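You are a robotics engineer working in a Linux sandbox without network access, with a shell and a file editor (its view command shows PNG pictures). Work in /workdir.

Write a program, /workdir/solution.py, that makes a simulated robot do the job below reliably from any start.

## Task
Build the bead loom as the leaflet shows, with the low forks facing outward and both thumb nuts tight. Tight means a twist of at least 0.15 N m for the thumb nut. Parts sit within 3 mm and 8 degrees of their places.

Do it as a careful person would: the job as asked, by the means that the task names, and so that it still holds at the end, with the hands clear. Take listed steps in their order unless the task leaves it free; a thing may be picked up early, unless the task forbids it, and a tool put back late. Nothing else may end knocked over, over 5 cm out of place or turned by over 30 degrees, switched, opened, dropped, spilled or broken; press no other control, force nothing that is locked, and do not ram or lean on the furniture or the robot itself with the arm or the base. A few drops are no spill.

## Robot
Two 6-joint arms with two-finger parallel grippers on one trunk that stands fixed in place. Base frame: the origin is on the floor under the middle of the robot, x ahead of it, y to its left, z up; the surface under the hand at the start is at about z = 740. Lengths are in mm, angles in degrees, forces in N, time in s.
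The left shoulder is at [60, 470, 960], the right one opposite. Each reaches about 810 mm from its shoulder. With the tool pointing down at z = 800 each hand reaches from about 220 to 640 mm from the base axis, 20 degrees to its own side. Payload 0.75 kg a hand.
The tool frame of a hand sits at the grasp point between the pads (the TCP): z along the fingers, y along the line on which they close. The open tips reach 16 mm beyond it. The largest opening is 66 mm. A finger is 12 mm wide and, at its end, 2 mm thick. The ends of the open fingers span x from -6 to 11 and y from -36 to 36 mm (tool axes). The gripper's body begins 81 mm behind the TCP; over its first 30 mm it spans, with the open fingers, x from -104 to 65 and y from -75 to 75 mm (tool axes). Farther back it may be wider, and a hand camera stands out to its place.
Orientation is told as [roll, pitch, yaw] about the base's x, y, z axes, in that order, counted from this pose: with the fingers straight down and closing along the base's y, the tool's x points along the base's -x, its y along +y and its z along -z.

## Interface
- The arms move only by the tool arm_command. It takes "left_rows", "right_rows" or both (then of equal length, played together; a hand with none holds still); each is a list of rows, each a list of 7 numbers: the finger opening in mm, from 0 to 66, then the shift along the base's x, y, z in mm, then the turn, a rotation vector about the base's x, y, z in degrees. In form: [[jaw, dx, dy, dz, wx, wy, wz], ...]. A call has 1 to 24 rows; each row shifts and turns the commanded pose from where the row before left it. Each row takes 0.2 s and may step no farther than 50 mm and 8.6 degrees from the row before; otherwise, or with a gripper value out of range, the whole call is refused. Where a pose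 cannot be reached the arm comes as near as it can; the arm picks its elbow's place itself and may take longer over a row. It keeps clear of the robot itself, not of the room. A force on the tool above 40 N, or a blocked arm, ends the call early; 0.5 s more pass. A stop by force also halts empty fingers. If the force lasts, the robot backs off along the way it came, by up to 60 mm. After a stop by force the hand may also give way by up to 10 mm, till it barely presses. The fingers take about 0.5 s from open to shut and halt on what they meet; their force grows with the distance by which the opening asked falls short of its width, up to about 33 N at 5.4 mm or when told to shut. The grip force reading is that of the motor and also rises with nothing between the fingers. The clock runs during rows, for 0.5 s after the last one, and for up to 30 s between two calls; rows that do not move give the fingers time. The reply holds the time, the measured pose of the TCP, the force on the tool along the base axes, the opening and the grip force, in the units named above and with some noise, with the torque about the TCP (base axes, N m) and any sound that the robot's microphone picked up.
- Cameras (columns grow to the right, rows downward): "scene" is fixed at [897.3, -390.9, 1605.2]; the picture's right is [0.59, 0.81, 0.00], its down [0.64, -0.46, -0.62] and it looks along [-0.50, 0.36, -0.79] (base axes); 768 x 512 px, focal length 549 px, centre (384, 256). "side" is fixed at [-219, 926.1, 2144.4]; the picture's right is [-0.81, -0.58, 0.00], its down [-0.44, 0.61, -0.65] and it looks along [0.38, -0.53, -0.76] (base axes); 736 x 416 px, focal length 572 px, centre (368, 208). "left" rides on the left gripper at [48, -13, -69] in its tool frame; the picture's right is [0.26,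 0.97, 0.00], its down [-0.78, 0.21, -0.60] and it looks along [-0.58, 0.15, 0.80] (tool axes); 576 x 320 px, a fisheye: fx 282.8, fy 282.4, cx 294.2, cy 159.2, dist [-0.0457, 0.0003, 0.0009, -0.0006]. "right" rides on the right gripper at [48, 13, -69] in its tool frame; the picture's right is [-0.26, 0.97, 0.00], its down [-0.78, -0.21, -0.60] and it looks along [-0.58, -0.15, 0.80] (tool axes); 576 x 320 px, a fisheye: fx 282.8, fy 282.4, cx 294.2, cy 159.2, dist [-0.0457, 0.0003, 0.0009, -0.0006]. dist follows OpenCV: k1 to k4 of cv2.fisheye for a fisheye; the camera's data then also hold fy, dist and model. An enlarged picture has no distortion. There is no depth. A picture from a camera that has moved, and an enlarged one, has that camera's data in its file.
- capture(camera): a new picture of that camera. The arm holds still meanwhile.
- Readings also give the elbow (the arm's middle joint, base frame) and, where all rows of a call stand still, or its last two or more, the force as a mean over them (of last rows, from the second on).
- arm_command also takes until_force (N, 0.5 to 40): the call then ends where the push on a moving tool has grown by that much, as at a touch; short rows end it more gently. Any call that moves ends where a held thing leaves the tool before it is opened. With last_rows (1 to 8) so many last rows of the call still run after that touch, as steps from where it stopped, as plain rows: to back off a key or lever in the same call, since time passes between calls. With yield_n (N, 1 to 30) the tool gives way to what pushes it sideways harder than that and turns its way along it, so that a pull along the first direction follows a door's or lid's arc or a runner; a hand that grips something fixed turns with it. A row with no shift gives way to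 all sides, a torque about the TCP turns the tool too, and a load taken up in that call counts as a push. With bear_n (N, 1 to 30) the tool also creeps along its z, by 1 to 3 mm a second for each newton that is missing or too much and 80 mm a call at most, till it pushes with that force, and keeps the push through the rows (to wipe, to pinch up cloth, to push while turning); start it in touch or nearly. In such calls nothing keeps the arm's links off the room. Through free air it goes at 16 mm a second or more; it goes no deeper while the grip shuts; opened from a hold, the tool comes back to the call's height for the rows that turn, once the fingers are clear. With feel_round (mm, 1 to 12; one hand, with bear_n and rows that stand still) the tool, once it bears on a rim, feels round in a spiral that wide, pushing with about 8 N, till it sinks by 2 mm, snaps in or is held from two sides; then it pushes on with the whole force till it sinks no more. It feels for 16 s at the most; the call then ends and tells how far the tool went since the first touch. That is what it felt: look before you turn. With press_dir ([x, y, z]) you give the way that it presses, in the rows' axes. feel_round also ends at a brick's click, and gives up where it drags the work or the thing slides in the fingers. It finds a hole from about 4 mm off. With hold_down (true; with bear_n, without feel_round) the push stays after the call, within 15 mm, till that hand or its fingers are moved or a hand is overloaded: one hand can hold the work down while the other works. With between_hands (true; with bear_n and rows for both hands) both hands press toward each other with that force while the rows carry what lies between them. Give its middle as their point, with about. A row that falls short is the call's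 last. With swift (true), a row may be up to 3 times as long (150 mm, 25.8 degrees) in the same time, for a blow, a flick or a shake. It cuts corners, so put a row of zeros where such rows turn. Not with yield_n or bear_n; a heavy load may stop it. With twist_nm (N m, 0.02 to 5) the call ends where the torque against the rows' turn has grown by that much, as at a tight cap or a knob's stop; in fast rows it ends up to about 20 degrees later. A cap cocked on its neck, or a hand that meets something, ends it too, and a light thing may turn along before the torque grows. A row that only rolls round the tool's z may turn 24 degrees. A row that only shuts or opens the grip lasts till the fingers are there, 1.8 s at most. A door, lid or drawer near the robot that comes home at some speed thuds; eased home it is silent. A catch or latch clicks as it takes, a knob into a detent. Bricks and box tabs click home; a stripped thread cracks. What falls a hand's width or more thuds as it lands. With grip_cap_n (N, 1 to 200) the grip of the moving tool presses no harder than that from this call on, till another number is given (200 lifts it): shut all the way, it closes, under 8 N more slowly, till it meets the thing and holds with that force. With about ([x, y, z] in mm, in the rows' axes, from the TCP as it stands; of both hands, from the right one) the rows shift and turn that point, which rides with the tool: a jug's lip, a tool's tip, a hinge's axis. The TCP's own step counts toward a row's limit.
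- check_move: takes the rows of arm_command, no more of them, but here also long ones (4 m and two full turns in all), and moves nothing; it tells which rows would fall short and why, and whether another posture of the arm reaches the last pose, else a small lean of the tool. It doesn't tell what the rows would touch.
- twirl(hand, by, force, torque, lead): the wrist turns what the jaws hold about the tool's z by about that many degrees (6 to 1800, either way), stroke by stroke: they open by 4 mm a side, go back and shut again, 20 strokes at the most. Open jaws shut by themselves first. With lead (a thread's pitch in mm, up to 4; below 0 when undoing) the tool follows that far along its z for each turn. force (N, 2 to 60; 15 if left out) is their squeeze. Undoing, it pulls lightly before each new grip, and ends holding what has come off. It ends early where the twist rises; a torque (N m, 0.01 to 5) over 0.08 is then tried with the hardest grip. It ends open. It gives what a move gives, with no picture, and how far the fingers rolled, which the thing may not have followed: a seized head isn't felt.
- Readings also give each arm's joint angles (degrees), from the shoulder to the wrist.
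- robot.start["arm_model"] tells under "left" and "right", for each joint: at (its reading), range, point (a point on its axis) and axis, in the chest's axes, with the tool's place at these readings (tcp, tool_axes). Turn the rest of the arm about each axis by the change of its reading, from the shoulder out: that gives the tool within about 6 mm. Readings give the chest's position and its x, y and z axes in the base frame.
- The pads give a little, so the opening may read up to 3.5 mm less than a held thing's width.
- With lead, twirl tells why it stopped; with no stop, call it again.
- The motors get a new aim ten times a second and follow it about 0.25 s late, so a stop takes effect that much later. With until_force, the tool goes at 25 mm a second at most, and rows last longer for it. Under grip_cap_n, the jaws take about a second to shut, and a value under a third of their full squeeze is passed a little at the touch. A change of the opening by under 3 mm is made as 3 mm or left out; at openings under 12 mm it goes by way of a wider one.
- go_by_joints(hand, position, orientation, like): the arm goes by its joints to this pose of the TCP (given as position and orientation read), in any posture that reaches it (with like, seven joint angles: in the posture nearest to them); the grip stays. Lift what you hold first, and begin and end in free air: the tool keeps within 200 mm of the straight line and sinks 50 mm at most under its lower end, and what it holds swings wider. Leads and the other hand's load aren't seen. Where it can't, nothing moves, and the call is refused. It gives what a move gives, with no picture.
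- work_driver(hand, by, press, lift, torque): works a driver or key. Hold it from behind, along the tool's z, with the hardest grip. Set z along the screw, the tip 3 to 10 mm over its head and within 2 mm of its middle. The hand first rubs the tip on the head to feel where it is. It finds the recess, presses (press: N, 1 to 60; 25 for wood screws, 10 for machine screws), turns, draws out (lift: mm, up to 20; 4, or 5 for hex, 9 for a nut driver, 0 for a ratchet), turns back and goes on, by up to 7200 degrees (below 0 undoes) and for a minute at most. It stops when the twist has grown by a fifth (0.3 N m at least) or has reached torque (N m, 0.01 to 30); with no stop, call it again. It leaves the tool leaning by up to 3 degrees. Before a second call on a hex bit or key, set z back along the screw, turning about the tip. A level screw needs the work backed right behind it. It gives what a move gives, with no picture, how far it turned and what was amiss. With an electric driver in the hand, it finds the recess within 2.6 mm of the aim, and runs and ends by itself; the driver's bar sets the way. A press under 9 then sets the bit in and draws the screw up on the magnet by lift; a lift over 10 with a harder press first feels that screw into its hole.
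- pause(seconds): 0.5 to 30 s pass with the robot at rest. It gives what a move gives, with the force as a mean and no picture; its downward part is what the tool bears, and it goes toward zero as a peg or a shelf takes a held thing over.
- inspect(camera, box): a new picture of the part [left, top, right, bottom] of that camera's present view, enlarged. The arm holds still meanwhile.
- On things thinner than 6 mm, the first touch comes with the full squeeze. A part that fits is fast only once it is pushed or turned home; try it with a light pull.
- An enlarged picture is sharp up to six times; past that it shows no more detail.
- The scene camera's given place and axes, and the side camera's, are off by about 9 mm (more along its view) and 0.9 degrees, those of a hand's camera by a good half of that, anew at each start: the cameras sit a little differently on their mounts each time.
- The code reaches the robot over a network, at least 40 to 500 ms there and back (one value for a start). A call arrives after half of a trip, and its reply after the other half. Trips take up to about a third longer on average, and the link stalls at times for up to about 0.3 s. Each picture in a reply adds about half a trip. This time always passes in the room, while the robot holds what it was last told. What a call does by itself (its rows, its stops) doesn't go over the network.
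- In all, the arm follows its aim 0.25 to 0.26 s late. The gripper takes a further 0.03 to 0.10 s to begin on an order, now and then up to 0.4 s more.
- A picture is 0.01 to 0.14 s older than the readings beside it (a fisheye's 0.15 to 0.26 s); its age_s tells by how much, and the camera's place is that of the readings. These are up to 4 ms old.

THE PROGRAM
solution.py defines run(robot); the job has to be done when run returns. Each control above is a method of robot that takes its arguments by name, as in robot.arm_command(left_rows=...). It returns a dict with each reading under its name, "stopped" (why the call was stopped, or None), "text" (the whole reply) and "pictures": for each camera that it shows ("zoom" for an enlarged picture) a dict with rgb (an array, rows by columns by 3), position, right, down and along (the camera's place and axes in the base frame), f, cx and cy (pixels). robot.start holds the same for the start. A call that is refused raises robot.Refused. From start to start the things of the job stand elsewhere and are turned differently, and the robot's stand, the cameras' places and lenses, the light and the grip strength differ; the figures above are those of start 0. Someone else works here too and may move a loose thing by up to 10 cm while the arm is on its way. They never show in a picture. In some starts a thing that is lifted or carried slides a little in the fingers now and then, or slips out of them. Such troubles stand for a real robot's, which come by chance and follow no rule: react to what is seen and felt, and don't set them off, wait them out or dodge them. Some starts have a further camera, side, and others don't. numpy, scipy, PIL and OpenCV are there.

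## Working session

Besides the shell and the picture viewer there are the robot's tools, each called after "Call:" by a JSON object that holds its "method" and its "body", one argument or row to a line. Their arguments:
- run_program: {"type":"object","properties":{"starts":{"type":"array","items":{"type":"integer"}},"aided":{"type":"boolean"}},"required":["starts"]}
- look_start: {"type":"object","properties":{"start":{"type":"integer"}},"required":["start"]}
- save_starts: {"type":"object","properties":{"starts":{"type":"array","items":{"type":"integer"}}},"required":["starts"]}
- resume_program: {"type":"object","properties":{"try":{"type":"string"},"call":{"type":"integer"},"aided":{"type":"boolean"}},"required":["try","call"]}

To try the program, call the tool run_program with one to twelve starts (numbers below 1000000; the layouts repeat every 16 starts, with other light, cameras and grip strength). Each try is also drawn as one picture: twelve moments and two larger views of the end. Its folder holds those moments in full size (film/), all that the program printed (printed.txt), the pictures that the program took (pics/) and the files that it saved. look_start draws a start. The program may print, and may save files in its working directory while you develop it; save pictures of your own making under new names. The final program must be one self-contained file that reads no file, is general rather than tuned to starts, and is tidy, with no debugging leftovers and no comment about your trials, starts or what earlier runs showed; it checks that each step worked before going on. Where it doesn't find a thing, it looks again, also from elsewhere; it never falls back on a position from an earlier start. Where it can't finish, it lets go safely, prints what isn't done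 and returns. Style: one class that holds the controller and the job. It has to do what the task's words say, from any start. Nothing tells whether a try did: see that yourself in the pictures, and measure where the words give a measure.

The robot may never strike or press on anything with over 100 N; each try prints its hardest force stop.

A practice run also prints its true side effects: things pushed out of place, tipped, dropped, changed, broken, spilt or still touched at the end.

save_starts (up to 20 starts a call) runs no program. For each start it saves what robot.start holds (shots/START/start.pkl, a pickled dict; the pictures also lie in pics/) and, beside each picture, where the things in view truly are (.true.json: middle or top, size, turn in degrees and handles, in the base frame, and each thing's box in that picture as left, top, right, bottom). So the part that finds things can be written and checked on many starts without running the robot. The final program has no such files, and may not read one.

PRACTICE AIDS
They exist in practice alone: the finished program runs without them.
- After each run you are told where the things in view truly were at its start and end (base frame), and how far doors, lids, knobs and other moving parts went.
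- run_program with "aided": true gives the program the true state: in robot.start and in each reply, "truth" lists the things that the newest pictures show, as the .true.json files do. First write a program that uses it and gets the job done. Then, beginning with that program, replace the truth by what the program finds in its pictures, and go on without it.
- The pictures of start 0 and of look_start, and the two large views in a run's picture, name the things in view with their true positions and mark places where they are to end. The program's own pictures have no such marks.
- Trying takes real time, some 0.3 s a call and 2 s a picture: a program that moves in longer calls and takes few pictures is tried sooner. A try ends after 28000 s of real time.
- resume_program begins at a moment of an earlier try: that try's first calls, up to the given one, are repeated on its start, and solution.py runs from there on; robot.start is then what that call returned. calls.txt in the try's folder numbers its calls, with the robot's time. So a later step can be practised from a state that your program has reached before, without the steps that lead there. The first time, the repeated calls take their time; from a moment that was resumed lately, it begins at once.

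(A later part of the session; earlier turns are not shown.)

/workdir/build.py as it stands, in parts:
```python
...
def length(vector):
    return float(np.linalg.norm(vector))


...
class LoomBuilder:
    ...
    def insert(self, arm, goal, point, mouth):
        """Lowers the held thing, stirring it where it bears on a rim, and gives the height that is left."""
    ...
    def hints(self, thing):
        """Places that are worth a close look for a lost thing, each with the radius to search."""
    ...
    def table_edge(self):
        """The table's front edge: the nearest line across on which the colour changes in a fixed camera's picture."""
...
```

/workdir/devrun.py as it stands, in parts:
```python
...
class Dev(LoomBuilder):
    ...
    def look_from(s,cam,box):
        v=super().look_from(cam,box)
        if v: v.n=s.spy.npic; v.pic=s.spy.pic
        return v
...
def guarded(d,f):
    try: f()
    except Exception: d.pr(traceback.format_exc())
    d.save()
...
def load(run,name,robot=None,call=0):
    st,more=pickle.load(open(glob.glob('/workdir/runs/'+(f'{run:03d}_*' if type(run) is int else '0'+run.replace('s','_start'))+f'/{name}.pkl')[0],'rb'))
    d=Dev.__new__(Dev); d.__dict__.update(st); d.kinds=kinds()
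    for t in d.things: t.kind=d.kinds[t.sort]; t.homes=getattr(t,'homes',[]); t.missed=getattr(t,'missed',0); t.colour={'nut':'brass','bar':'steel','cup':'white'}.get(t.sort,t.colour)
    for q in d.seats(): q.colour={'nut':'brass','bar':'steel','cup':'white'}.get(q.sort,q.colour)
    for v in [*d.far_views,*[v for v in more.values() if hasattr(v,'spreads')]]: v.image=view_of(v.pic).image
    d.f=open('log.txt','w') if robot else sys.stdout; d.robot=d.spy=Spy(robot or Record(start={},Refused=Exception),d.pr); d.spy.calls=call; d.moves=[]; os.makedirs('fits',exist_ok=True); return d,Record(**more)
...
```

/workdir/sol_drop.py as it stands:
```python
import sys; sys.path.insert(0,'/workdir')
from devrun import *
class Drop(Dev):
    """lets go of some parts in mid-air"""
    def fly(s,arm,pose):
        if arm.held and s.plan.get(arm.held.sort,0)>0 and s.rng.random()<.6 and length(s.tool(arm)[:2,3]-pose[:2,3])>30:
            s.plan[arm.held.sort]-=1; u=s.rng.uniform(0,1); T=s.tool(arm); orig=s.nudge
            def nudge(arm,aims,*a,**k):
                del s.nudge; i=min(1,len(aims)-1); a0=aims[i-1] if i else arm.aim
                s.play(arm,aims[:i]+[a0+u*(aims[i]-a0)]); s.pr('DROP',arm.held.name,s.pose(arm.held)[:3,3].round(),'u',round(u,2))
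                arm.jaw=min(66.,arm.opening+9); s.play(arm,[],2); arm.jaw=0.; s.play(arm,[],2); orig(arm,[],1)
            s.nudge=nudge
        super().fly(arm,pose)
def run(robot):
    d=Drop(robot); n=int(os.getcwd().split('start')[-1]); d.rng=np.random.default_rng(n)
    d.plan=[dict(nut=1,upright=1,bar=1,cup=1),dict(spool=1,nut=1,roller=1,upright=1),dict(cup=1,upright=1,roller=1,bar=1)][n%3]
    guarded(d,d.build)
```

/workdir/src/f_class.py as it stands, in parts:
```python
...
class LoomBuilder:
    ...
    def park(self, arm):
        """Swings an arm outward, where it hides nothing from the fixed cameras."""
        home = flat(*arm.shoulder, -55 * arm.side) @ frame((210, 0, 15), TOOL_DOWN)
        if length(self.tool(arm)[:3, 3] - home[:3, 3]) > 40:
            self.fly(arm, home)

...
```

View /workdir/runs/052_start48/film.png

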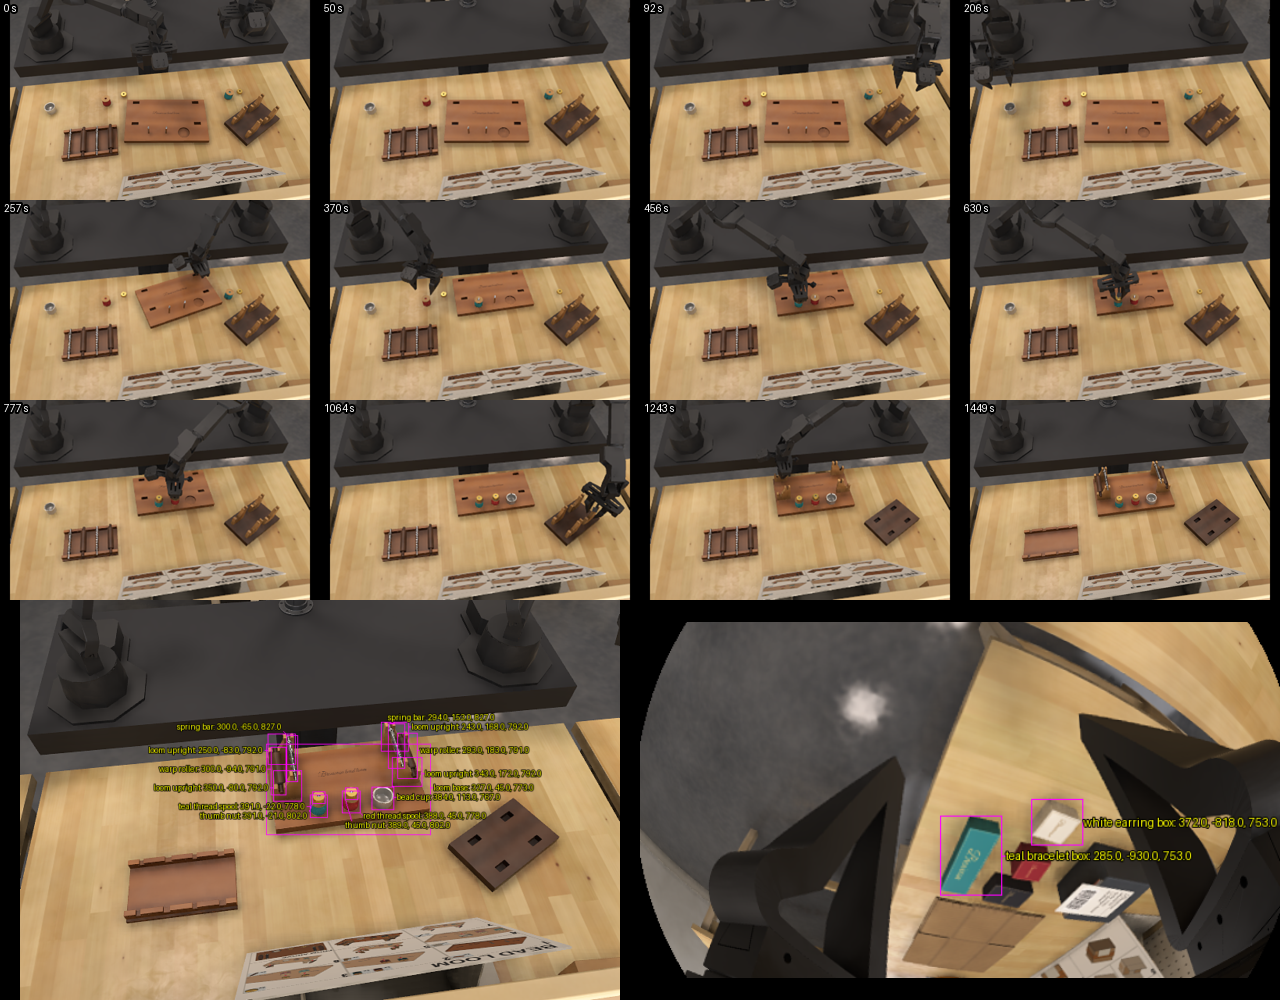

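```bash
cd /workdir; cat ls.sh; for s in 47 63 35 36 38 48 49 53; do echo "== $s"; grep -E "REPORT|tighten" runs/052_start$s/log.txt | cut -c1-150; done | head -90
```

```text
#!/bin/bash
# short summary of a run: ls.sh run [start]
for d in /workdir/runs/$(printf %03d $1)_start${2:-*}; do echo "== $(basename $d) calls $(tail -1 $d/log.txt | cut -d' ' -f1) moves $(grep -c MOVE $d/log.txt) pulls $(grep -c 'PULL' $d/log.txt) stirs $(grep -c STIR $d/log.txt)"; grep -h "REPORT\|Error\|sits.*False\|!!" $d/log.txt | grep -v "torque grew" | cut -c1-130 | head -14; grep -h tighten $d/log.txt | python3 -c "
import sys,numpy as np
print('   twists',[round(float(np.sort(a[0])[-3:].mean()-np.mean(a[1])),2) for l in sys.stdin for a in [eval(l.split('tighten')[1])]])"; done
== 47
[97] REPORT Setback: the red spool is not seen where it should be.
[200] REPORT Setback: the thumb nut is not seen in the hand.
[363]   tighten [[0.44, 0.42, 0.42, 0.44, 0.43, 0.48], [0.1, 0.06, 0.12, 0.11, 0.11, 0.1]]
[401]   tighten [[0.33, 0.34, 0.38, 0.35, 0.38, 0.44], [0.1, 0.1, 0.07, 0.11, 0.09, 0.11]]
[530]   tighten [[0.36, 0.44, 0.41, 0.45, 0.41, 0.41], [0.08, 0.15, 0.12, 0.08, 0.12, 0.15]]
[558]   tighten [[0.26, 0.56, 0.49, 0.53, 0.44, 0.41], [0.09, 0.07, 0.11, 0.11, 0.1, 0.08]]
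[959] REPORT The loom is built.
== 63
[189] REPORT Setback: the thumb nut has left the fingers.
[322]   tighten [[0.21, 0.38, 0.39, 0.43, 0.4, 0.42], [0.14, 0.08, 0.09, 0.09, 0.14, 0.12]]
[353]   tighten [[0.19, 0.37, 0.24, 0.4, 0.39, 0.37], [0.09, 0.12, 0.1, 0.11, 0.11, 0.14]]
[543]   tighten [[0.4, 0.43, 0.43, 0.41, 0.35, 0.33], [0.11, 0.06, 0.1, 0.1, 0.09, 0.06]]
[574]   tighten [[0.4, 0.41, 0.35, 0.42, 0.42, 0.44], [0.08, 0.1, 0.14, 0.09, 0.14, 0.07]]
[969] REPORT The loom is built.
== 35
[323]   tighten [[0.23, 0.24, 0.45], [0.11, 0.12, 0.12]]
[355]   tighten [[0.35, 0.35, 0.35, 0.19, 0.34, 0.3], [0.08, 0.06, 0.13, 0.1, 0.13, 0.08]]
[384]   tighten [[0.38, 0.38, 0.38, 0.16, 0.31, 0.25], [0.1, 0.09, 0.07, 0.15, 0.09, 0.1]]
[544]   tighten [[0.2, 0.35, 0.4, 0.39, 0.48, 0.47], [0.09, 0.09, 0.1, 0.07, 0.09, 0.13]]
[572]   tighten [[0.27, 0.26, 0.49, 0.49, 0.43, 0.46], [0.08, 0.09, 0.15, 0.04, 0.13, 0.11]]
[963] REPORT The loom is built.
== 36
[325]   tighten [[0.49, 0.45, 0.45, 0.4, 0.41, 0.24], [0.09, 0.09, 0.1, 0.1, 0.07, 0.07]]
[360]   tighten [[0.44, 0.45, 0.43, 0.38, 0.34, 0.32], [0.12, 0.07, 0.12, 0.07, 0.12, 0.12]]
[497]   tighten [[0.38, 0.44, 0.44, 0.35, 0.41, 0.42], [0.07, 0.06, 0.08, 0.08, 0.09, 0.07]]
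[528]   tighten [[0.39, 0.42, 0.41, 0.42, 0.39, 0.42], [0.14, 0.1, 0.07, 0.11, 0.11, 0.13]]
[930] REPORT The loom is built.
== 38
[300]   tighten [[0.35, 0.35, 0.4, 0.35, 0.36, 0.39], [0.11, 0.1, 0.13, 0.09, 0.08, 0.1]]
[330]   tighten [[0.38, 0.34, 0.41, 0.35, 0.39, 0.45], [0.09, 0.12, 0.03, 0.05, 0.04, 0.07]]
[481]   tighten [[0.41, 0.36, 0.43, 0.42, 0.42, 0.37], [0.1, 0.11, 0.07, 0.07, 0.15, 0.09]]
[510]   tighten [[0.37, 0.39, 0.4, 0.38, 0.46, 0.37], [0.07, 0.08, 0.07, 0.12, 0.1, 0.11]]
[712] REPORT Setback: the hand did not come to rest at its goal.
[915] REPORT The loom is built.
== 48
[338]   tighten [[0.45, 0.43, 0.45, 0.42, 0.32, 0.39], [0.11, 0.15, 0.12, 0.12, 0.05, 0.12]]
[369]   tighten [[0.33, 0.41, 0.41, 0.47, 0.44, 0.41], [0.03, 0.11, 0.06, 0.12, 0.05, 0.07]]
[380] REPORT Setback: the thumb nut is not seen where it should be.
[506]   tighten [[0.37, 0.38, 0.42, 0.42, 0.4, 0.36], [0.09, 0.09, 0.06, 0.12, 0.1, 0.1]]
[537]   tighten [[0.52, 0.46, 0.44, 0.43, 0.36, 0.41], [0.11, 0.11, 0.1, 0.13, 0.14, 0.09]]
[898] REPORT The loom is built.
== 49
[353]   tighten [[0.21, 0.38, 0.3, 0.38, 0.35, 0.42], [0.06, 0.12, 0.09, 0.1, 0.09, 0.08]]
[384]   tighten [[0.18, 0.36, 0.37, 0.43, 0.41, 0.45], [0.12, 0.09, 0.1, 0.06, 0.1, 0.06]]
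[543]   tighten [[0.34, 0.38, 0.31, 0.37, 0.38, 0.38], [0.06, 0.04, 0.09, 0.07, 0.05, 0.08]]
[572]   tighten [[0.26, 0.42, 0.44, 0.45, 0.41, 0.46], [0.07, 0.07, 0.1, 0.11, 0.12, 0.09]]
[957] REPORT The loom is built.
== 53
[220] REPORT Setback: the red spool is not seen where it should be.
[400]   tighten [[0.22, 0.17, 0.38, 0.38, 0.38, 0.46], [0.1, 0.12, 0.06, 0.12, 0.12, 0.08]]
[429]   tighten [[0.31, 0.36, 0.35, 0.35, 0.3, 0.32], [0.11, 0.06, 0.03, 0.09, 0.05, 0.07]]
[584]   tighten [[0.19, 0.22, 0.41, 0.37, 0.37, 0.36], [0.0, 0.02, 0.1, 0.06, 0.04, 0.02]]
[613]   tighten [[0.43, 0.34, 0.36, 0.32, 0.33, 0.35], [0.08, 0.14, 0.04, 0.01, 0.1, 0.1]]
[1028] REPORT The loom is built.
```

```bash
cd /workdir && ls shots/0 shots/0/pics; for i in $(seq 0 15); do echo -n "$i: "; ls shots/$i/pics/*.png | xargs -n1 basename | tr '\n' ' '; echo; done; ls *.png | head -50; ls runs | head -12
```

```text
shots/0:
pics
start.pkl

shots/0/pics:
000_left.json
000_left.png
000_left.true.json
000_right.json
000_right.png
000_right.true.json
000_scene.json
000_scene.png
000_scene.true.json
000_side.json
000_side.png
000_side.true.json
0: 000_left.png 000_right.png 000_scene.png 000_side.png 
1: 000_left.png 000_right.png 000_scene.png 000_side.png 
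2: 000_left.png 000_right.png 000_scene.png 000_side.png 
3: 000_left.png 000_right.png 000_scene.png 000_side.png 
4: 000_left.png 000_right.png 000_scene.png 000_side.png 
5: 000_left.png 000_right.png 000_scene.png 000_side.png 
6: 000_left.png 000_right.png 000_scene.png 000_side.png 
7: 000_left.png 000_right.png 000_scene.png 000_side.png 
8: 000_left.png 000_right.png 000_scene.png 000_side.png 
9: 000_left.png 000_right.png 000_scene.png 000_side.png 
10: 000_left.png 000_right.png 000_scene.png 000_side.png 
11: 000_left.png 000_right.png 000_scene.png 000_side.png 
12: 000_left.png 000_right.png 000_scene.png 000_side.png 
13: 000_left.png 000_right.png 000_scene.png 000_side.png 
14: 000_left.png 000_right.png 000_scene.png 000_side.png 
15: 000_left.png 000_right.png 000_scene.png 000_side.png 
002_start2
003_start0
004_start0
005_start0
006_start0
007_start3
008_start0
009_start5
010_start5
011_start0
012_start9
013_start9ls: cannot access '*.png': No such file or directory
```

View /workdir/start0/pics/000_side.png

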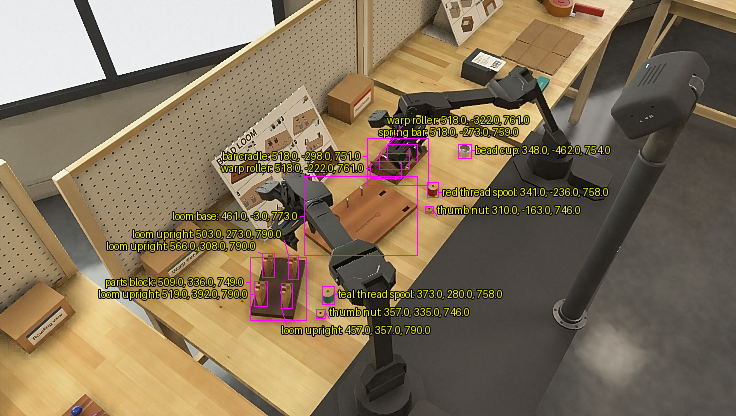

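```bash
cd /workdir && cat > solution.py <<'EOF'
import sys; sys.path.insert(0,'/workdir')
from devrun import *
def run(robot):
    d=Dev(robot)
    for a in d.arms: d.park(a)
    cam=[c for c in d.cameras if c.name=='side']
    if cam:
        v=d.look_from(cam[0],np.array(list(itertools.product((700,860),(-260,260),(740,1060)))))
        cv2.imwrite('leaf.png',v.pic['rgb'][...,::-1])
EOF
cp solution.py sol_leaf.py; python3 -c "import solution"
```

```text
(no output)
```

Call:
{"method": "run_program", "body": {
  "starts": [1,2,3,7,10,13],
  "aided": true
}}

```text
start 1: the program ran to its end; ended at 9 s after 3 calls; force stops 0; side effects: none; picture: runs/053_start1/film.png
truly, at the start (base frame, mm): loom base middle [465.0, 56.0, 773.0], turned 71.0 degrees; loom upright middle [485.0, 403.0, 790.0], turned -113.0 degrees; loom upright middle [419.0, 431.0, 790.0], turned -113.0 degrees; loom upright middle [448.0, 314.0, 790.0], turned -113.0 degrees; loom upright middle [381.0, 342.0, 790.0], turned -113.0 degrees; warp roller middle [511.0, -214.0, 761.0], turned -86.0 degrees; spring bar middle [514.0, -265.0, 759.0], turned -86.0 degrees; warp roller middle [517.0, -314.0, 761.0], turned -86.0 degrees; spring bar middle [521.0, -364.0, 759.0], turned -86.0 degrees; teal thread spool middle [276.0, 166.0, 758.0], turned -124.0 degrees; red thread spool middle [307.0, -426.0, 758.0], turned -23.0 degrees; bead cup middle [365.0, -366.0, 754.0], turned 90.0 degrees; thumb nut middle [300.0, 396.0, 746.0], turned -93.0 degrees; thumb nut middle [303.0, -209.0, 746.0], turned 19.0 degrees; parts block middle [435.0, 376.0, 749.0], turned -113.0 degrees
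truly, at the end (base frame, mm): loom base middle [465.0, 56.0, 773.0], turned 71.0 degrees; loom upright middle [485.0, 403.0, 790.0], turned -113.0 degrees; loom upright middle [419.0, 431.0, 790.0], turned -113.0 degrees; loom upright middle [448.0, 314.0, 790.0], turned -113.0 degrees; loom upright middle [381.0, 342.0, 790.0], turned -113.0 degrees; warp roller middle [511.0, -214.0, 761.0], turned -86.0 degrees; spring bar middle [514.0, -265.0, 759.0], turned -86.0 degrees; warp roller middle [517.0, -314.0, 761.0], turned -86.0 degrees; spring bar middle [521.0, -364.0, 759.0], turned -86.0 degrees; teal thread spool middle [276.0, 166.0, 758.0], turned -124.0 degrees; red thread spool middle [307.0, -426.0, 758.0], turned -23.0 degrees; bead cup middle [365.0, -366.0, 754.0], turned 90.0 degrees; thumb nut middle [300.0, 396.0, 746.0], turned -93.0 degrees; thumb nut middle [303.0, -209.0, 746.0], turned 19.0 degrees; white earring box middle [372.0, -768.0, 753.0], turned -94.0 degrees; teal bracelet box middle [285.0, -880.0, 753.0], turned -88.0 degrees

start 2: the program ran to its end; ended at 7 s after 3 calls; force stops 0; side effects: none; picture: runs/053_start2/film.png
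truly, at the start (base frame, mm): loom base middle [483.0, -105.0, 773.0], turned 44.0 degrees; loom upright middle [528.0, 244.0, 790.0], turned -83.0 degrees; loom upright middle [457.0, 236.0, 790.0], turned -83.0 degrees; loom upright middle [540.0, 149.0, 790.0], turned -83.0 degrees; loom upright middle [468.0, 140.0, 790.0], turned -83.0 degrees; warp roller middle [573.0, -349.0, 761.0], turned -90.0 degrees; spring bar middle [573.0, -400.0, 759.0], turned -90.0 degrees; warp roller middle [573.0, -449.0, 761.0], turned -90.0 degrees; spring bar middle [573.0, -500.0, 759.0], turned -90.0 degrees; teal thread spool middle [667.0, 148.0, 758.0], turned -88.0 degrees; red thread spool middle [424.0, -327.0, 758.0], turned -112.0 degrees; bead cup middle [420.0, -487.0, 754.0], turned 89.0 degrees; thumb nut middle [616.0, 293.0, 746.0], turned 67.0 degrees; thumb nut middle [436.0, -382.0, 746.0], turned 129.0 degrees
truly, at the end (base frame, mm): loom base middle [483.0, -105.0, 773.0], turned 44.0 degrees; loom upright middle [528.0, 244.0, 790.0], turned -83.0 degrees; loom upright middle [457.0, 236.0, 790.0], turned -83.0 degrees; loom upright middle [540.0, 149.0, 790.0], turned -83.0 degrees; loom upright middle [468.0, 140.0, 790.0], turned -83.0 degrees; warp roller middle [573.0, -349.0, 761.0], turned -90.0 degrees; spring bar middle [573.0, -400.0, 759.0], turned -90.0 degrees; warp roller middle [573.0, -449.0, 761.0], turned -90.0 degrees; spring bar middle [573.0, -500.0, 759.0], turned -90.0 degrees; teal thread spool middle [667.0, 148.0, 758.0], turned -88.0 degrees; red thread spool middle [424.0, -327.0, 758.0], turned -112.0 degrees; bead cup middle [420.0, -487.0, 754.0], turned 89.0 degrees; thumb nut middle [616.0, 293.0, 746.0],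 turned 67.0 degrees; thumb nut middle [436.0, -382.0, 746.0], turned 129.0 degrees; white earring box middle [422.0, -918.0, 753.0], turned -94.0 degrees

start 3: the program ran to its end; ended at 11 s after 3 calls; force stops 0; side effects: none; picture: runs/053_start3/film.png
truly, at the start (base frame, mm): loom base middle [378.0, -14.0, 773.0], turned 94.0 degrees; loom upright middle [585.0, 336.0, 790.0], turned -64.0 degrees; loom upright middle [521.0, 304.0, 790.0], turned -64.0 degrees; loom upright middle [628.0, 250.0, 790.0], turned -64.0 degrees; loom upright middle [563.0, 218.0, 790.0], turned -64.0 degrees; warp roller middle [495.0, -248.0, 761.0], turned -82.0 degrees; spring bar middle [502.0, -298.0, 759.0], turned -82.0 degrees; warp roller middle [509.0, -347.0, 761.0], turned -82.0 degrees; spring bar middle [516.0, -397.0, 759.0], turned -82.0 degrees; teal thread spool middle [302.0, 219.0, 758.0], turned 23.0 degrees; red thread spool middle [591.0, -141.0, 758.0], turned -12.0 degrees; bead cup middle [325.0, -372.0, 754.0], turned -147.0 degrees; thumb nut middle [396.0, 224.0, 746.0], turned -76.0 degrees; thumb nut middle [383.0, -302.0, 746.0], turned 106.0 degrees; bar cradle middle [506.0, -323.0, 751.0], turned -82.0 degrees; parts block middle [572.0, 280.0, 749.0], turned -64.0 degrees
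truly, at the end (base frame, mm): loom base middle [378.0, -14.0, 773.0], turned 94.0 degrees; loom upright middle [585.0, 336.0, 790.0], turned -64.0 degrees; loom upright middle [521.0, 304.0, 790.0], turned -64.0 degrees; loom upright middle [628.0, 250.0, 790.0], turned -64.0 degrees; loom upright middle [563.0, 218.0, 790.0], turned -64.0 degrees; warp roller middle [495.0, -248.0, 761.0], turned -82.0 degrees; spring bar middle [502.0, -298.0, 759.0], turned -82.0 degrees; warp roller middle [509.0, -347.0, 761.0], turned -82.0 degrees; spring bar middle [516.0, -397.0, 759.0], turned -82.0 degrees; teal thread spool middle [302.0, 219.0, 758.0], turned 23.0 degrees; red thread spool middle [591.0, -141.0, 758.0], turned -12.0 degrees; bead cup middle [325.0, -372.0, 754.0], turned -147.0 degrees; thumb nut middle [396.0, 224.0, 746.0], turned -76.0 degrees; thumb nut middle [383.0, -302.0, 746.0], turned 106.0 degrees; white earring box middle [422.0, -818.0, 753.0], turned -94.0 degrees; teal bracelet box middle [335.0, -930.0, 753.0], turned -88.0 degrees

start 7: the program ran to its end; ended at 9 s after 3 calls; force stops 0; side effects: none; picture: runs/053_start7/film.png
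truly, at the start (base frame, mm): loom base middle [561.0, -33.0, 773.0], turned -98.0 degrees; loom upright middle [594.0, 305.0, 790.0], turned -83.0 degrees; loom upright middle [522.0, 296.0, 790.0], turned -83.0 degrees; loom upright middle [605.0, 209.0, 790.0], turned -83.0 degrees; loom upright middle [534.0, 201.0, 790.0], turned -83.0 degrees; warp roller middle [585.0, -282.0, 761.0], turned -77.0 degrees; spring bar middle [597.0, -330.0, 759.0], turned -77.0 degrees; warp roller middle [608.0, -379.0, 761.0], turned -77.0 degrees; spring bar middle [620.0, -428.0, 759.0], turned -77.0 degrees; teal thread spool middle [674.0, 333.0, 758.0], turned 118.0 degrees; red thread spool middle [395.0, -80.0, 758.0], turned 54.0 degrees; bead cup middle [346.0, -368.0, 754.0], turned -105.0 degrees; thumb nut middle [348.0, 177.0, 746.0], turned 60.0 degrees; thumb nut middle [565.0, -515.0, 746.0], turned 177.0 degrees; parts block middle [563.0, 257.0, 749.0], turned -83.0 degrees
truly, at the end (base frame, mm): loom base middle [561.0, -33.0, 773.0], turned -98.0 degrees; loom upright middle [594.0, 305.0, 790.0], turned -83.0 degrees; loom upright middle [522.0, 296.0, 790.0], turned -83.0 degrees; loom upright middle [605.0, 209.0, 790.0], turned -83.0 degrees; loom upright middle [534.0, 201.0, 790.0], turned -83.0 degrees; warp roller middle [585.0, -282.0, 761.0], turned -77.0 degrees; spring bar middle [597.0, -330.0, 759.0], turned -77.0 degrees; warp roller middle [608.0, -379.0, 761.0], turned -77.0 degrees; spring bar middle [620.0, -428.0, 759.0], turned -77.0 degrees; teal thread spool middle [674.0, 333.0, 758.0], turned 118.0 degrees; red thread spool middle [395.0, -80.0, 758.0], turned 54.0 degrees; bead cup middle [346.0, -368.0, 754.0], turned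 -105.0 degrees; thumb nut middle [348.0, 177.0, 746.0], turned 60.0 degrees; thumb nut middle [565.0, -515.0, 746.0], turned 177.0 degrees; white earring box middle [472.0, -868.0, 753.0], turned -94.0 degrees

start 10: the program ran to its end; ended at 10 s after 4 calls; force stops 0; side effects: none; picture: runs/053_start10/film.png
truly, at the start (base frame, mm): loom base middle [472.0, 45.0, 773.0], turned 79.0 degrees; loom upright middle [602.0, 377.0, 790.0], turned -107.0 degrees; loom upright middle [533.0, 399.0, 790.0], turned -107.0 degrees; loom upright middle [574.0, 286.0, 790.0], turned -107.0 degrees; loom upright middle [505.0, 307.0, 790.0], turned -107.0 degrees; warp roller middle [513.0, -189.0, 761.0], turned -109.0 degrees; spring bar middle [496.0, -236.0, 759.0], turned -109.0 degrees; warp roller middle [480.0, -283.0, 761.0], turned -109.0 degrees; spring bar middle [464.0, -331.0, 759.0], turned -109.0 degrees; teal thread spool middle [428.0, 432.0, 758.0], turned 148.0 degrees; red thread spool middle [652.0, -131.0, 758.0], turned -63.0 degrees; bead cup middle [315.0, -306.0, 754.0], turned -94.0 degrees; thumb nut middle [397.0, 342.0, 746.0], turned 60.0 degrees; thumb nut middle [303.0, -15.0, 746.0], turned 117.0 degrees; parts block middle [555.0, 346.0, 749.0], turned -107.0 degrees; bar cradle middle [488.0, -260.0, 751.0], turned -109.0 degrees
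truly, at the end (base frame, mm): loom base middle [472.0, 45.0, 773.0], turned 79.0 degrees; loom upright middle [602.0, 377.0, 790.0], turned -107.0 degrees; loom upright middle [533.0, 399.0, 790.0], turned -107.0 degrees; loom upright middle [574.0, 286.0, 790.0], turned -107.0 degrees; loom upright middle [505.0, 307.0, 790.0], turned -107.0 degrees; warp roller middle [513.0, -189.0, 761.0], turned -109.0 degrees; spring bar middle [496.0, -236.0, 759.0], turned -109.0 degrees; warp roller middle [480.0, -283.0, 761.0], turned -109.0 degrees; spring bar middle [464.0, -331.0, 759.0], turned -109.0 degrees; teal thread spool middle [428.0, 432.0, 758.0], turned 148.0 degrees; red thread spool middle [652.0, -131.0, 758.0], turned -63.0 degrees; bead cup middle [315.0, -306.0, 754.0], turned -94.0 degrees; thumb nut middle [397.0, 342.0, 746.0], turned 60.0 degrees; thumb nut middle [303.0, -15.0, 746.0], turned 117.0 degrees; white earring box middle [422.0, -768.0, 753.0], turned -94.0 degrees; teal bracelet box middle [335.0, -880.0, 753.0], turned -88.0 degrees

start 13: the program ran to its end; ended at 10 s after 3 calls; force stops 0; side effects: none; picture: runs/053_start13/film.png
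truly, at the start (base frame, mm): loom base middle [476.0, 48.0, 773.0], turned -92.0 degrees; loom upright middle [607.0, 398.0, 790.0], turned -81.0 degrees; loom upright middle [536.0, 386.0, 790.0], turned -81.0 degrees; loom upright middle [622.0, 303.0, 790.0], turned -81.0 degrees; loom upright middle [551.0, 291.0, 790.0], turned -81.0 degrees; warp roller middle [513.0, -227.0, 761.0], turned -124.0 degrees; spring bar middle [485.0, -268.0, 759.0], turned -124.0 degrees; warp roller middle [457.0, -309.0, 761.0], turned -124.0 degrees; spring bar middle [429.0, -351.0, 759.0], turned -124.0 degrees; teal thread spool middle [336.0, -46.0, 758.0], turned -65.0 degrees; red thread spool middle [637.0, -65.0, 758.0], turned 32.0 degrees; bead cup middle [697.0, -306.0, 754.0], turned -109.0 degrees; thumb nut middle [310.0, 85.0, 746.0], turned 155.0 degrees; thumb nut middle [648.0, -178.0, 746.0], turned 0.0 degrees; bar cradle middle [470.0, -289.0, 751.0], turned -124.0 degrees; parts block middle [578.0, 348.0, 749.0], turned -81.0 degrees
truly, at the end (base frame, mm): loom base middle [476.0, 48.0, 773.0], turned -92.0 degrees; loom upright middle [607.0, 398.0, 790.0], turned -81.0 degrees; loom upright middle [536.0, 386.0, 790.0], turned -81.0 degrees; loom upright middle [622.0, 303.0, 790.0], turned -81.0 degrees; loom upright middle [551.0, 291.0, 790.0], turned -81.0 degrees; warp roller middle [513.0, -227.0, 761.0], turned -124.0 degrees; spring bar middle [485.0, -268.0, 759.0], turned -124.0 degrees; warp roller middle [457.0, -309.0, 761.0], turned -124.0 degrees; spring bar middle [429.0, -351.0, 759.0], turned -124.0 degrees; teal thread spool middle [336.0, -46.0, 758.0], turned -65.0 degrees; red thread spool middle [637.0, -65.0, 758.0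], turned 32.0 degrees; bead cup middle [697.0, -306.0, 754.0], turned -109.0 degrees; thumb nut middle [310.0, 85.0, 746.0], turned 155.0 degrees; thumb nut middle [648.0, -178.0, 746.0], turned 0.0 degrees; white earring box middle [422.0, -768.0, 753.0], turned -94.0 degrees; teal bracelet box middle [335.0, -880.0, 753.0], turned -88.0 degrees
```

```bash
cd /workdir && cp build.py solution.py && python3 -c "
import cv2,glob,numpy as np
ims=[]
for s in (1,2,3,7,10,13):
    im=cv2.imread(f'runs/053_start{s}/leaf.png'); print(im.shape); im=cv2.resize(im,(640,int(640*im.shape[0]/im.shape[1])),interpolation=cv2.INTER_CUBIC); im=np.pad(im,((0,700),(0,0),(0,0)))[:600]; cv2.putText(im,str(s),(5,25),0,1,(0,0,255),2); ims.append(im)
cv2.imwrite('/tmp/leaf.png',np.vstack([np.hstack(ims[:3]),np.hstack(ims[3:])]))"
```

```text
(416, 736, 3)
(416, 736, 3)
(416, 736, 3)
(416, 736, 3)
(416, 736, 3)
(416, 736, 3)
```

View /tmp/leaf.png

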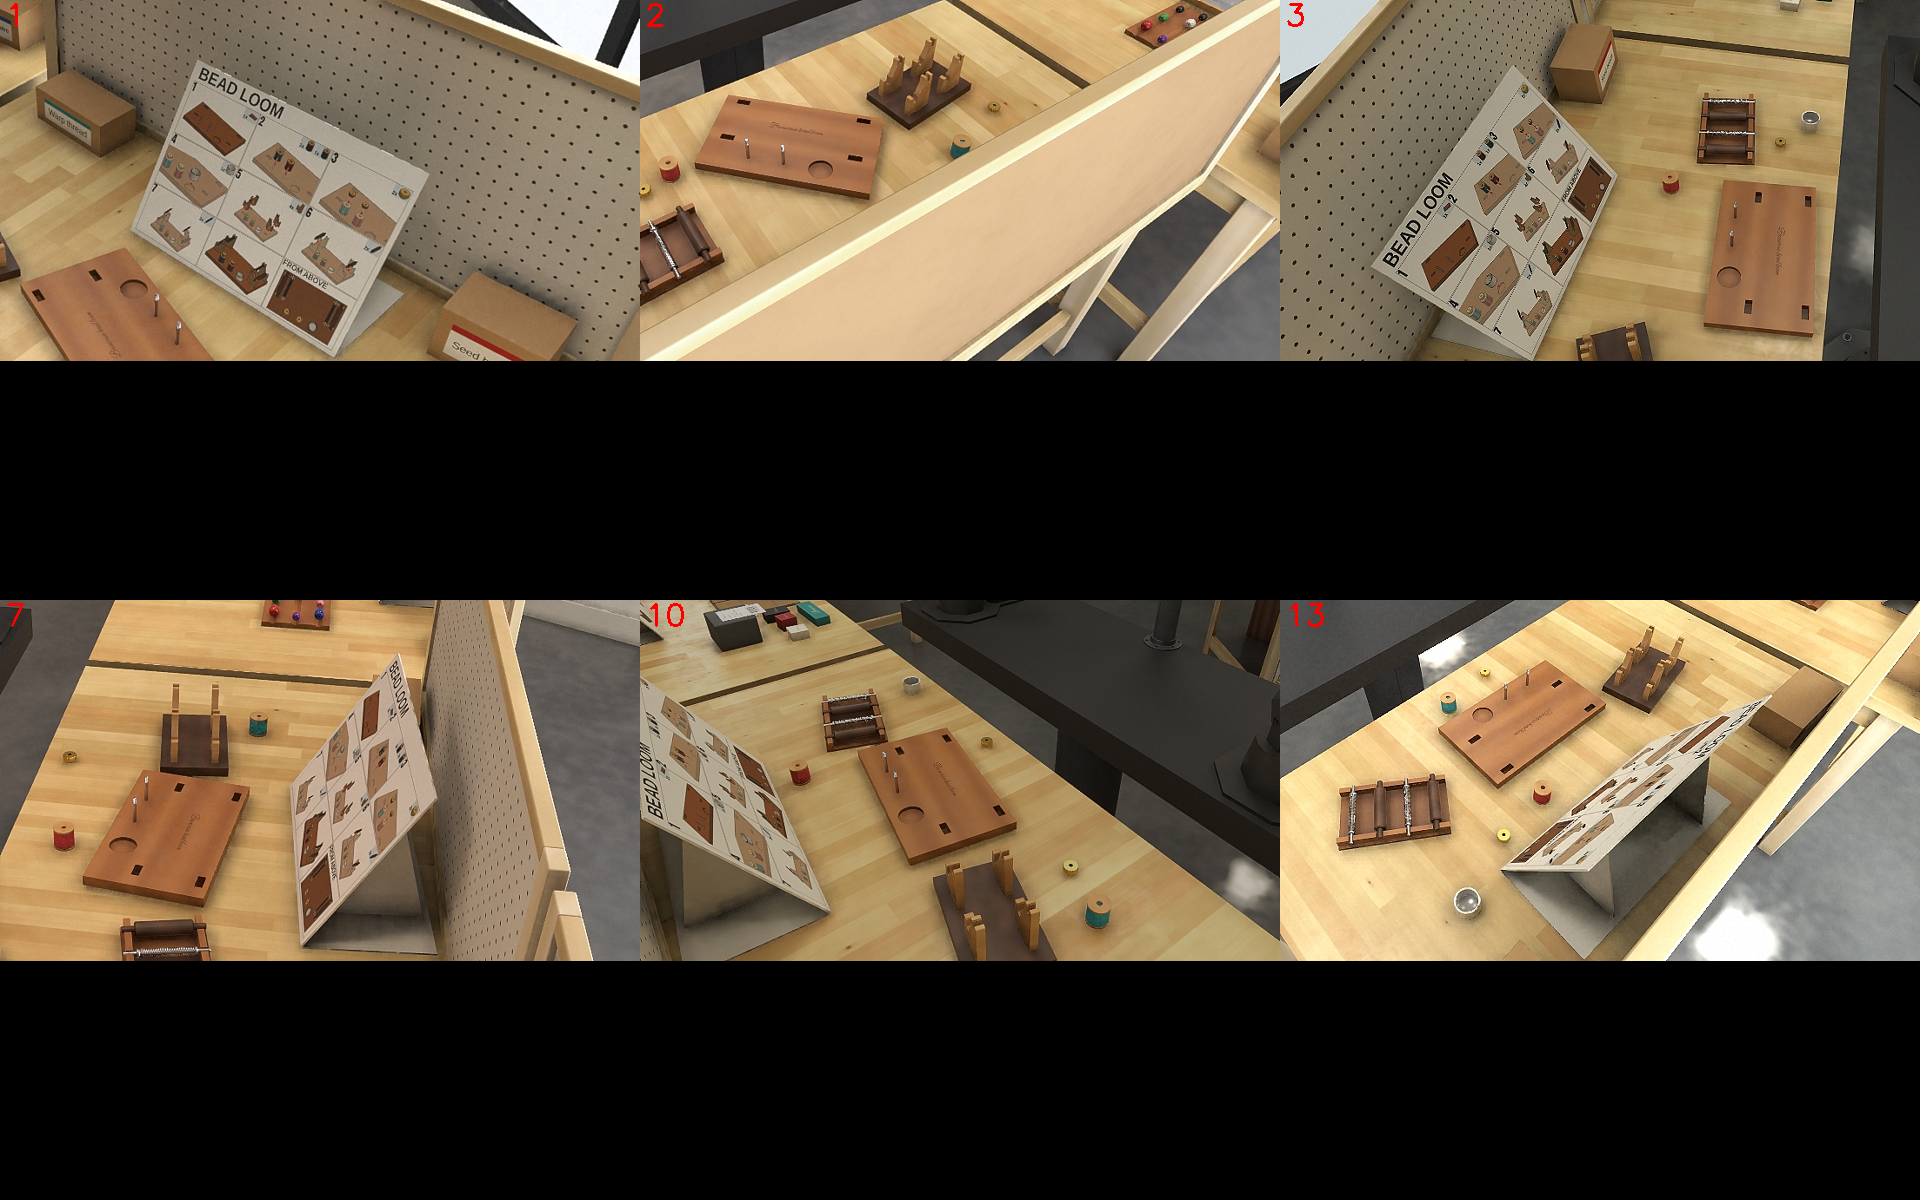

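```bash
cd /workdir && python3 -c "
import cv2,numpy as np
out=[]
for s,q in ((1,[(198,60),(429,174),(335,355),(130,231)]),(3,[(1372-1280,268),(1511-1280,66),(1617-1280,175),(1530-1280,362)]),(7,[(399,53),(437,203),(301,345),(291,187)])):
    im=cv2.imread(f'runs/053_start{s}/leaf.png'); H=cv2.getPerspectiveTransform(np.float32(q)*736/640,np.float32([(0,0),(620,0),(620,520),(0,520)])); out.append(cv2.warpPerspective(im,H,(620,520),flags=cv2.INTER_CUBIC))
cv2.imwrite('/tmp/leaf2.png',np.hstack(out))"
```

```text
(no output)
```

View /tmp/leaf2.png

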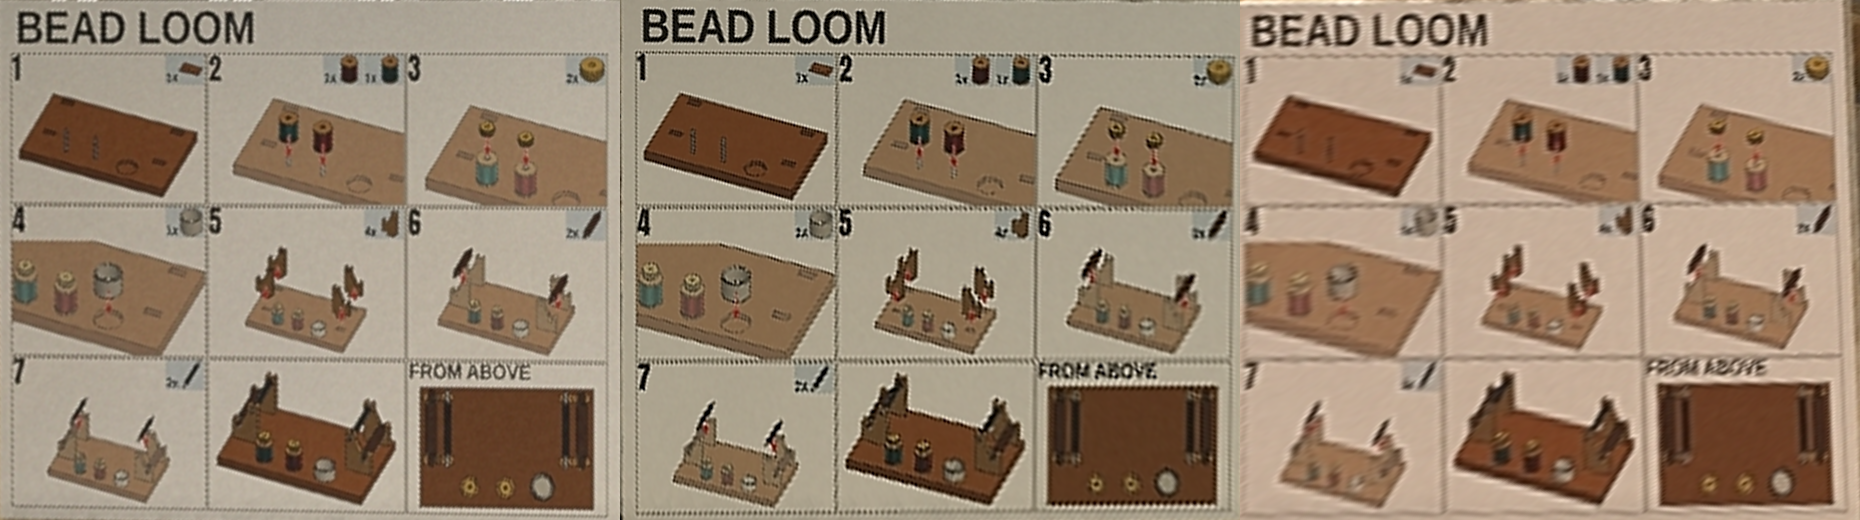

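```bash
cd /workdir && for d in runs/04[4-9]_* runs/05[0-2]_*; do ls $d/pics | grep -c "000_side.png" | tr '\n' ' '; done; echo; ls runs/052_start47/pics | head -8; python3 - <<'EOF'
import pickle,glob
n=0;m=[]
for f in sorted(glob.glob('/workdir/runs/05[0-2]_*/sb_0.pkl')):
    import sys; sys.path.insert(0,'/workdir'); import devrun
    st,_=pickle.load(open(f,'rb')); m.append((f.split('/')[-2],[c.name for c in st['cameras']]))
print([a for a,b in m if 'side' not in b],len(m))
EOF
```

```text
1 1 1 1 1 1 1 1 1 1 1 1 0 0 0 1 1 1 1 1 1 1 1 1 1 1 1 1 1 1 1 1 1 1 1 1 1 1 1 1 1 
000_left.json
000_left.png
000_right.json
000_right.png
000_scene.json
000_scene.png
000_side.json
000_side.png
[] 20
```

```bash
cd /workdir && cat > t_noside.py <<'EOF'
from devrun import *
import io
for run in sys.argv[1:]:
    folder=glob.glob('/workdir/runs/0'+run.replace('s','_start'))[0]
    out=[]
    for n in sorted(int(f.split('rec_')[1][:-4]) for f in glob.glob(folder+'/rec_*.pkl'))[:8]:
        d,m=load(run,f'rec_{n}'); d.f=io.StringIO()
        if m.thing.last is not None: continue
        d.far_views=[v for v in d.far_views if v.camera.name=='scene']
        rank=[i for i,(c,r) in enumerate(d.hints(m.thing)) if length((c-m.centre)[:2])<35 and r<100]
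        if not rank and m.thing.sort=='nut': rank=['twin?']
        out.append(f'{m.thing.sort}:{rank[0] if rank else "NONE"}')
    print(run,*out,'edge',d.table_edge(),end=' '); d.cameras=[c for c in d.cameras if c.name=='scene']; print(d.table_edge(),flush=True)
EOF
(timeout 570 python3 t_noside.py 52s47 52s63 52s35 52s36 52s38 52s48 52s49 52s53 > /tmp/a.txt 2>&1 &) ; timeout 570 python3 t_noside.py 50s56 50s54 50s60 50s52 50s55 50s46 51s41 51s42 > /tmp/b.txt 2>&1; sleep 5; cat /tmp/a.txt /tmp/b.txt | cut -c1-150
```

```text
52s47 base:NONE block:0 cradle:0 spool:NONE spool:0 nut:0 nut:0 cup:0 edge 225.0 225.0
52s63 base:0 block:0 cradle:0 spool:0 spool:0 nut:0 nut:0 cup:0 edge 225.0 225.0
52s35 base:0 block:0 cradle:0 spool:0 spool:0 nut:0 nut:0 cup:0 edge 252.0 252.0
52s36 base:0 block:0 cradle:0 spool:0 spool:0 nut:0 nut:0 cup:0 edge 300.0 300.0
52s38 base:0 block:0 cradle:0 spool:0 spool:0 nut:0 nut:0 cup:0 edge 250.0 250.0
52s48 base:0 block:0 cradle:0 spool:0 spool:0 nut:1 nut:0 cup:0 edge 225.0 225.0
52s49 base:0 block:0 cradle:0 spool:0 spool:0 nut:1 nut:0 cup:0 edge 234.0 225.0
50s56 base:0 block:0 cradle:0 spool:0 spool:0 nut:0 nut:0 cup:0 edge 298.0 298.0
50s54 base:0 block:0 cradle:0 spool:0 spool:0 nut:0 nut:0 cup:0 edge 250.0 248.0
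50s60 base:0 block:0 cradle:0 spool:0 spool:0 nut:1 nut:0 cup:0 edge 252.0 252.0
50s52 base:0 block:0 cradle:0 spool:0 spool:0 nut:0 nut:0 cup:0 edge 298.0 296.0
50s55 base:NONE block:0 cradle:0 spool:0 spool:0 nut:0 nut:0 cup:0 edge 302.0 302.0
50s46 base:0 block:0 cradle:0 spool:NONE spool:0 nut:1 nut:0 cup:0 edge 304.0 302.0
51s41 base:0 block:NONE cradle:0 spool:0 spool:0 nut:0 nut:0 cup:0 edge 244.0 244.0
51s42 base:0 block:0 cradle:0 spool:0 spool:0 spool:0 nut:0 edge 252.0 250.0
```

```bash
cd /workdir && cat > sol_mix.py <<'EOF'
import sys; sys.path.insert(0,'/workdir')
from sol_drop import *
def run(robot):
    d=Drop(robot); n=int(os.getcwd().split('start')[-1]); d.rng=np.random.default_rng(n)
    d.plan=[dict(nut=1,upright=1,bar=1,cup=1),dict(spool=1,nut=1,roller=1,upright=1),dict(cup=1,upright=1,roller=1,bar=1)][n%3]
    if n in (47,55,46,41): d.plan={}; d.cameras=[c for c in d.cameras if c.name=='scene']
    guarded(d,d.build)
EOF
cp sol_mix.py solution.py; python3 -c "import solution"
```

```text
(no output)
```

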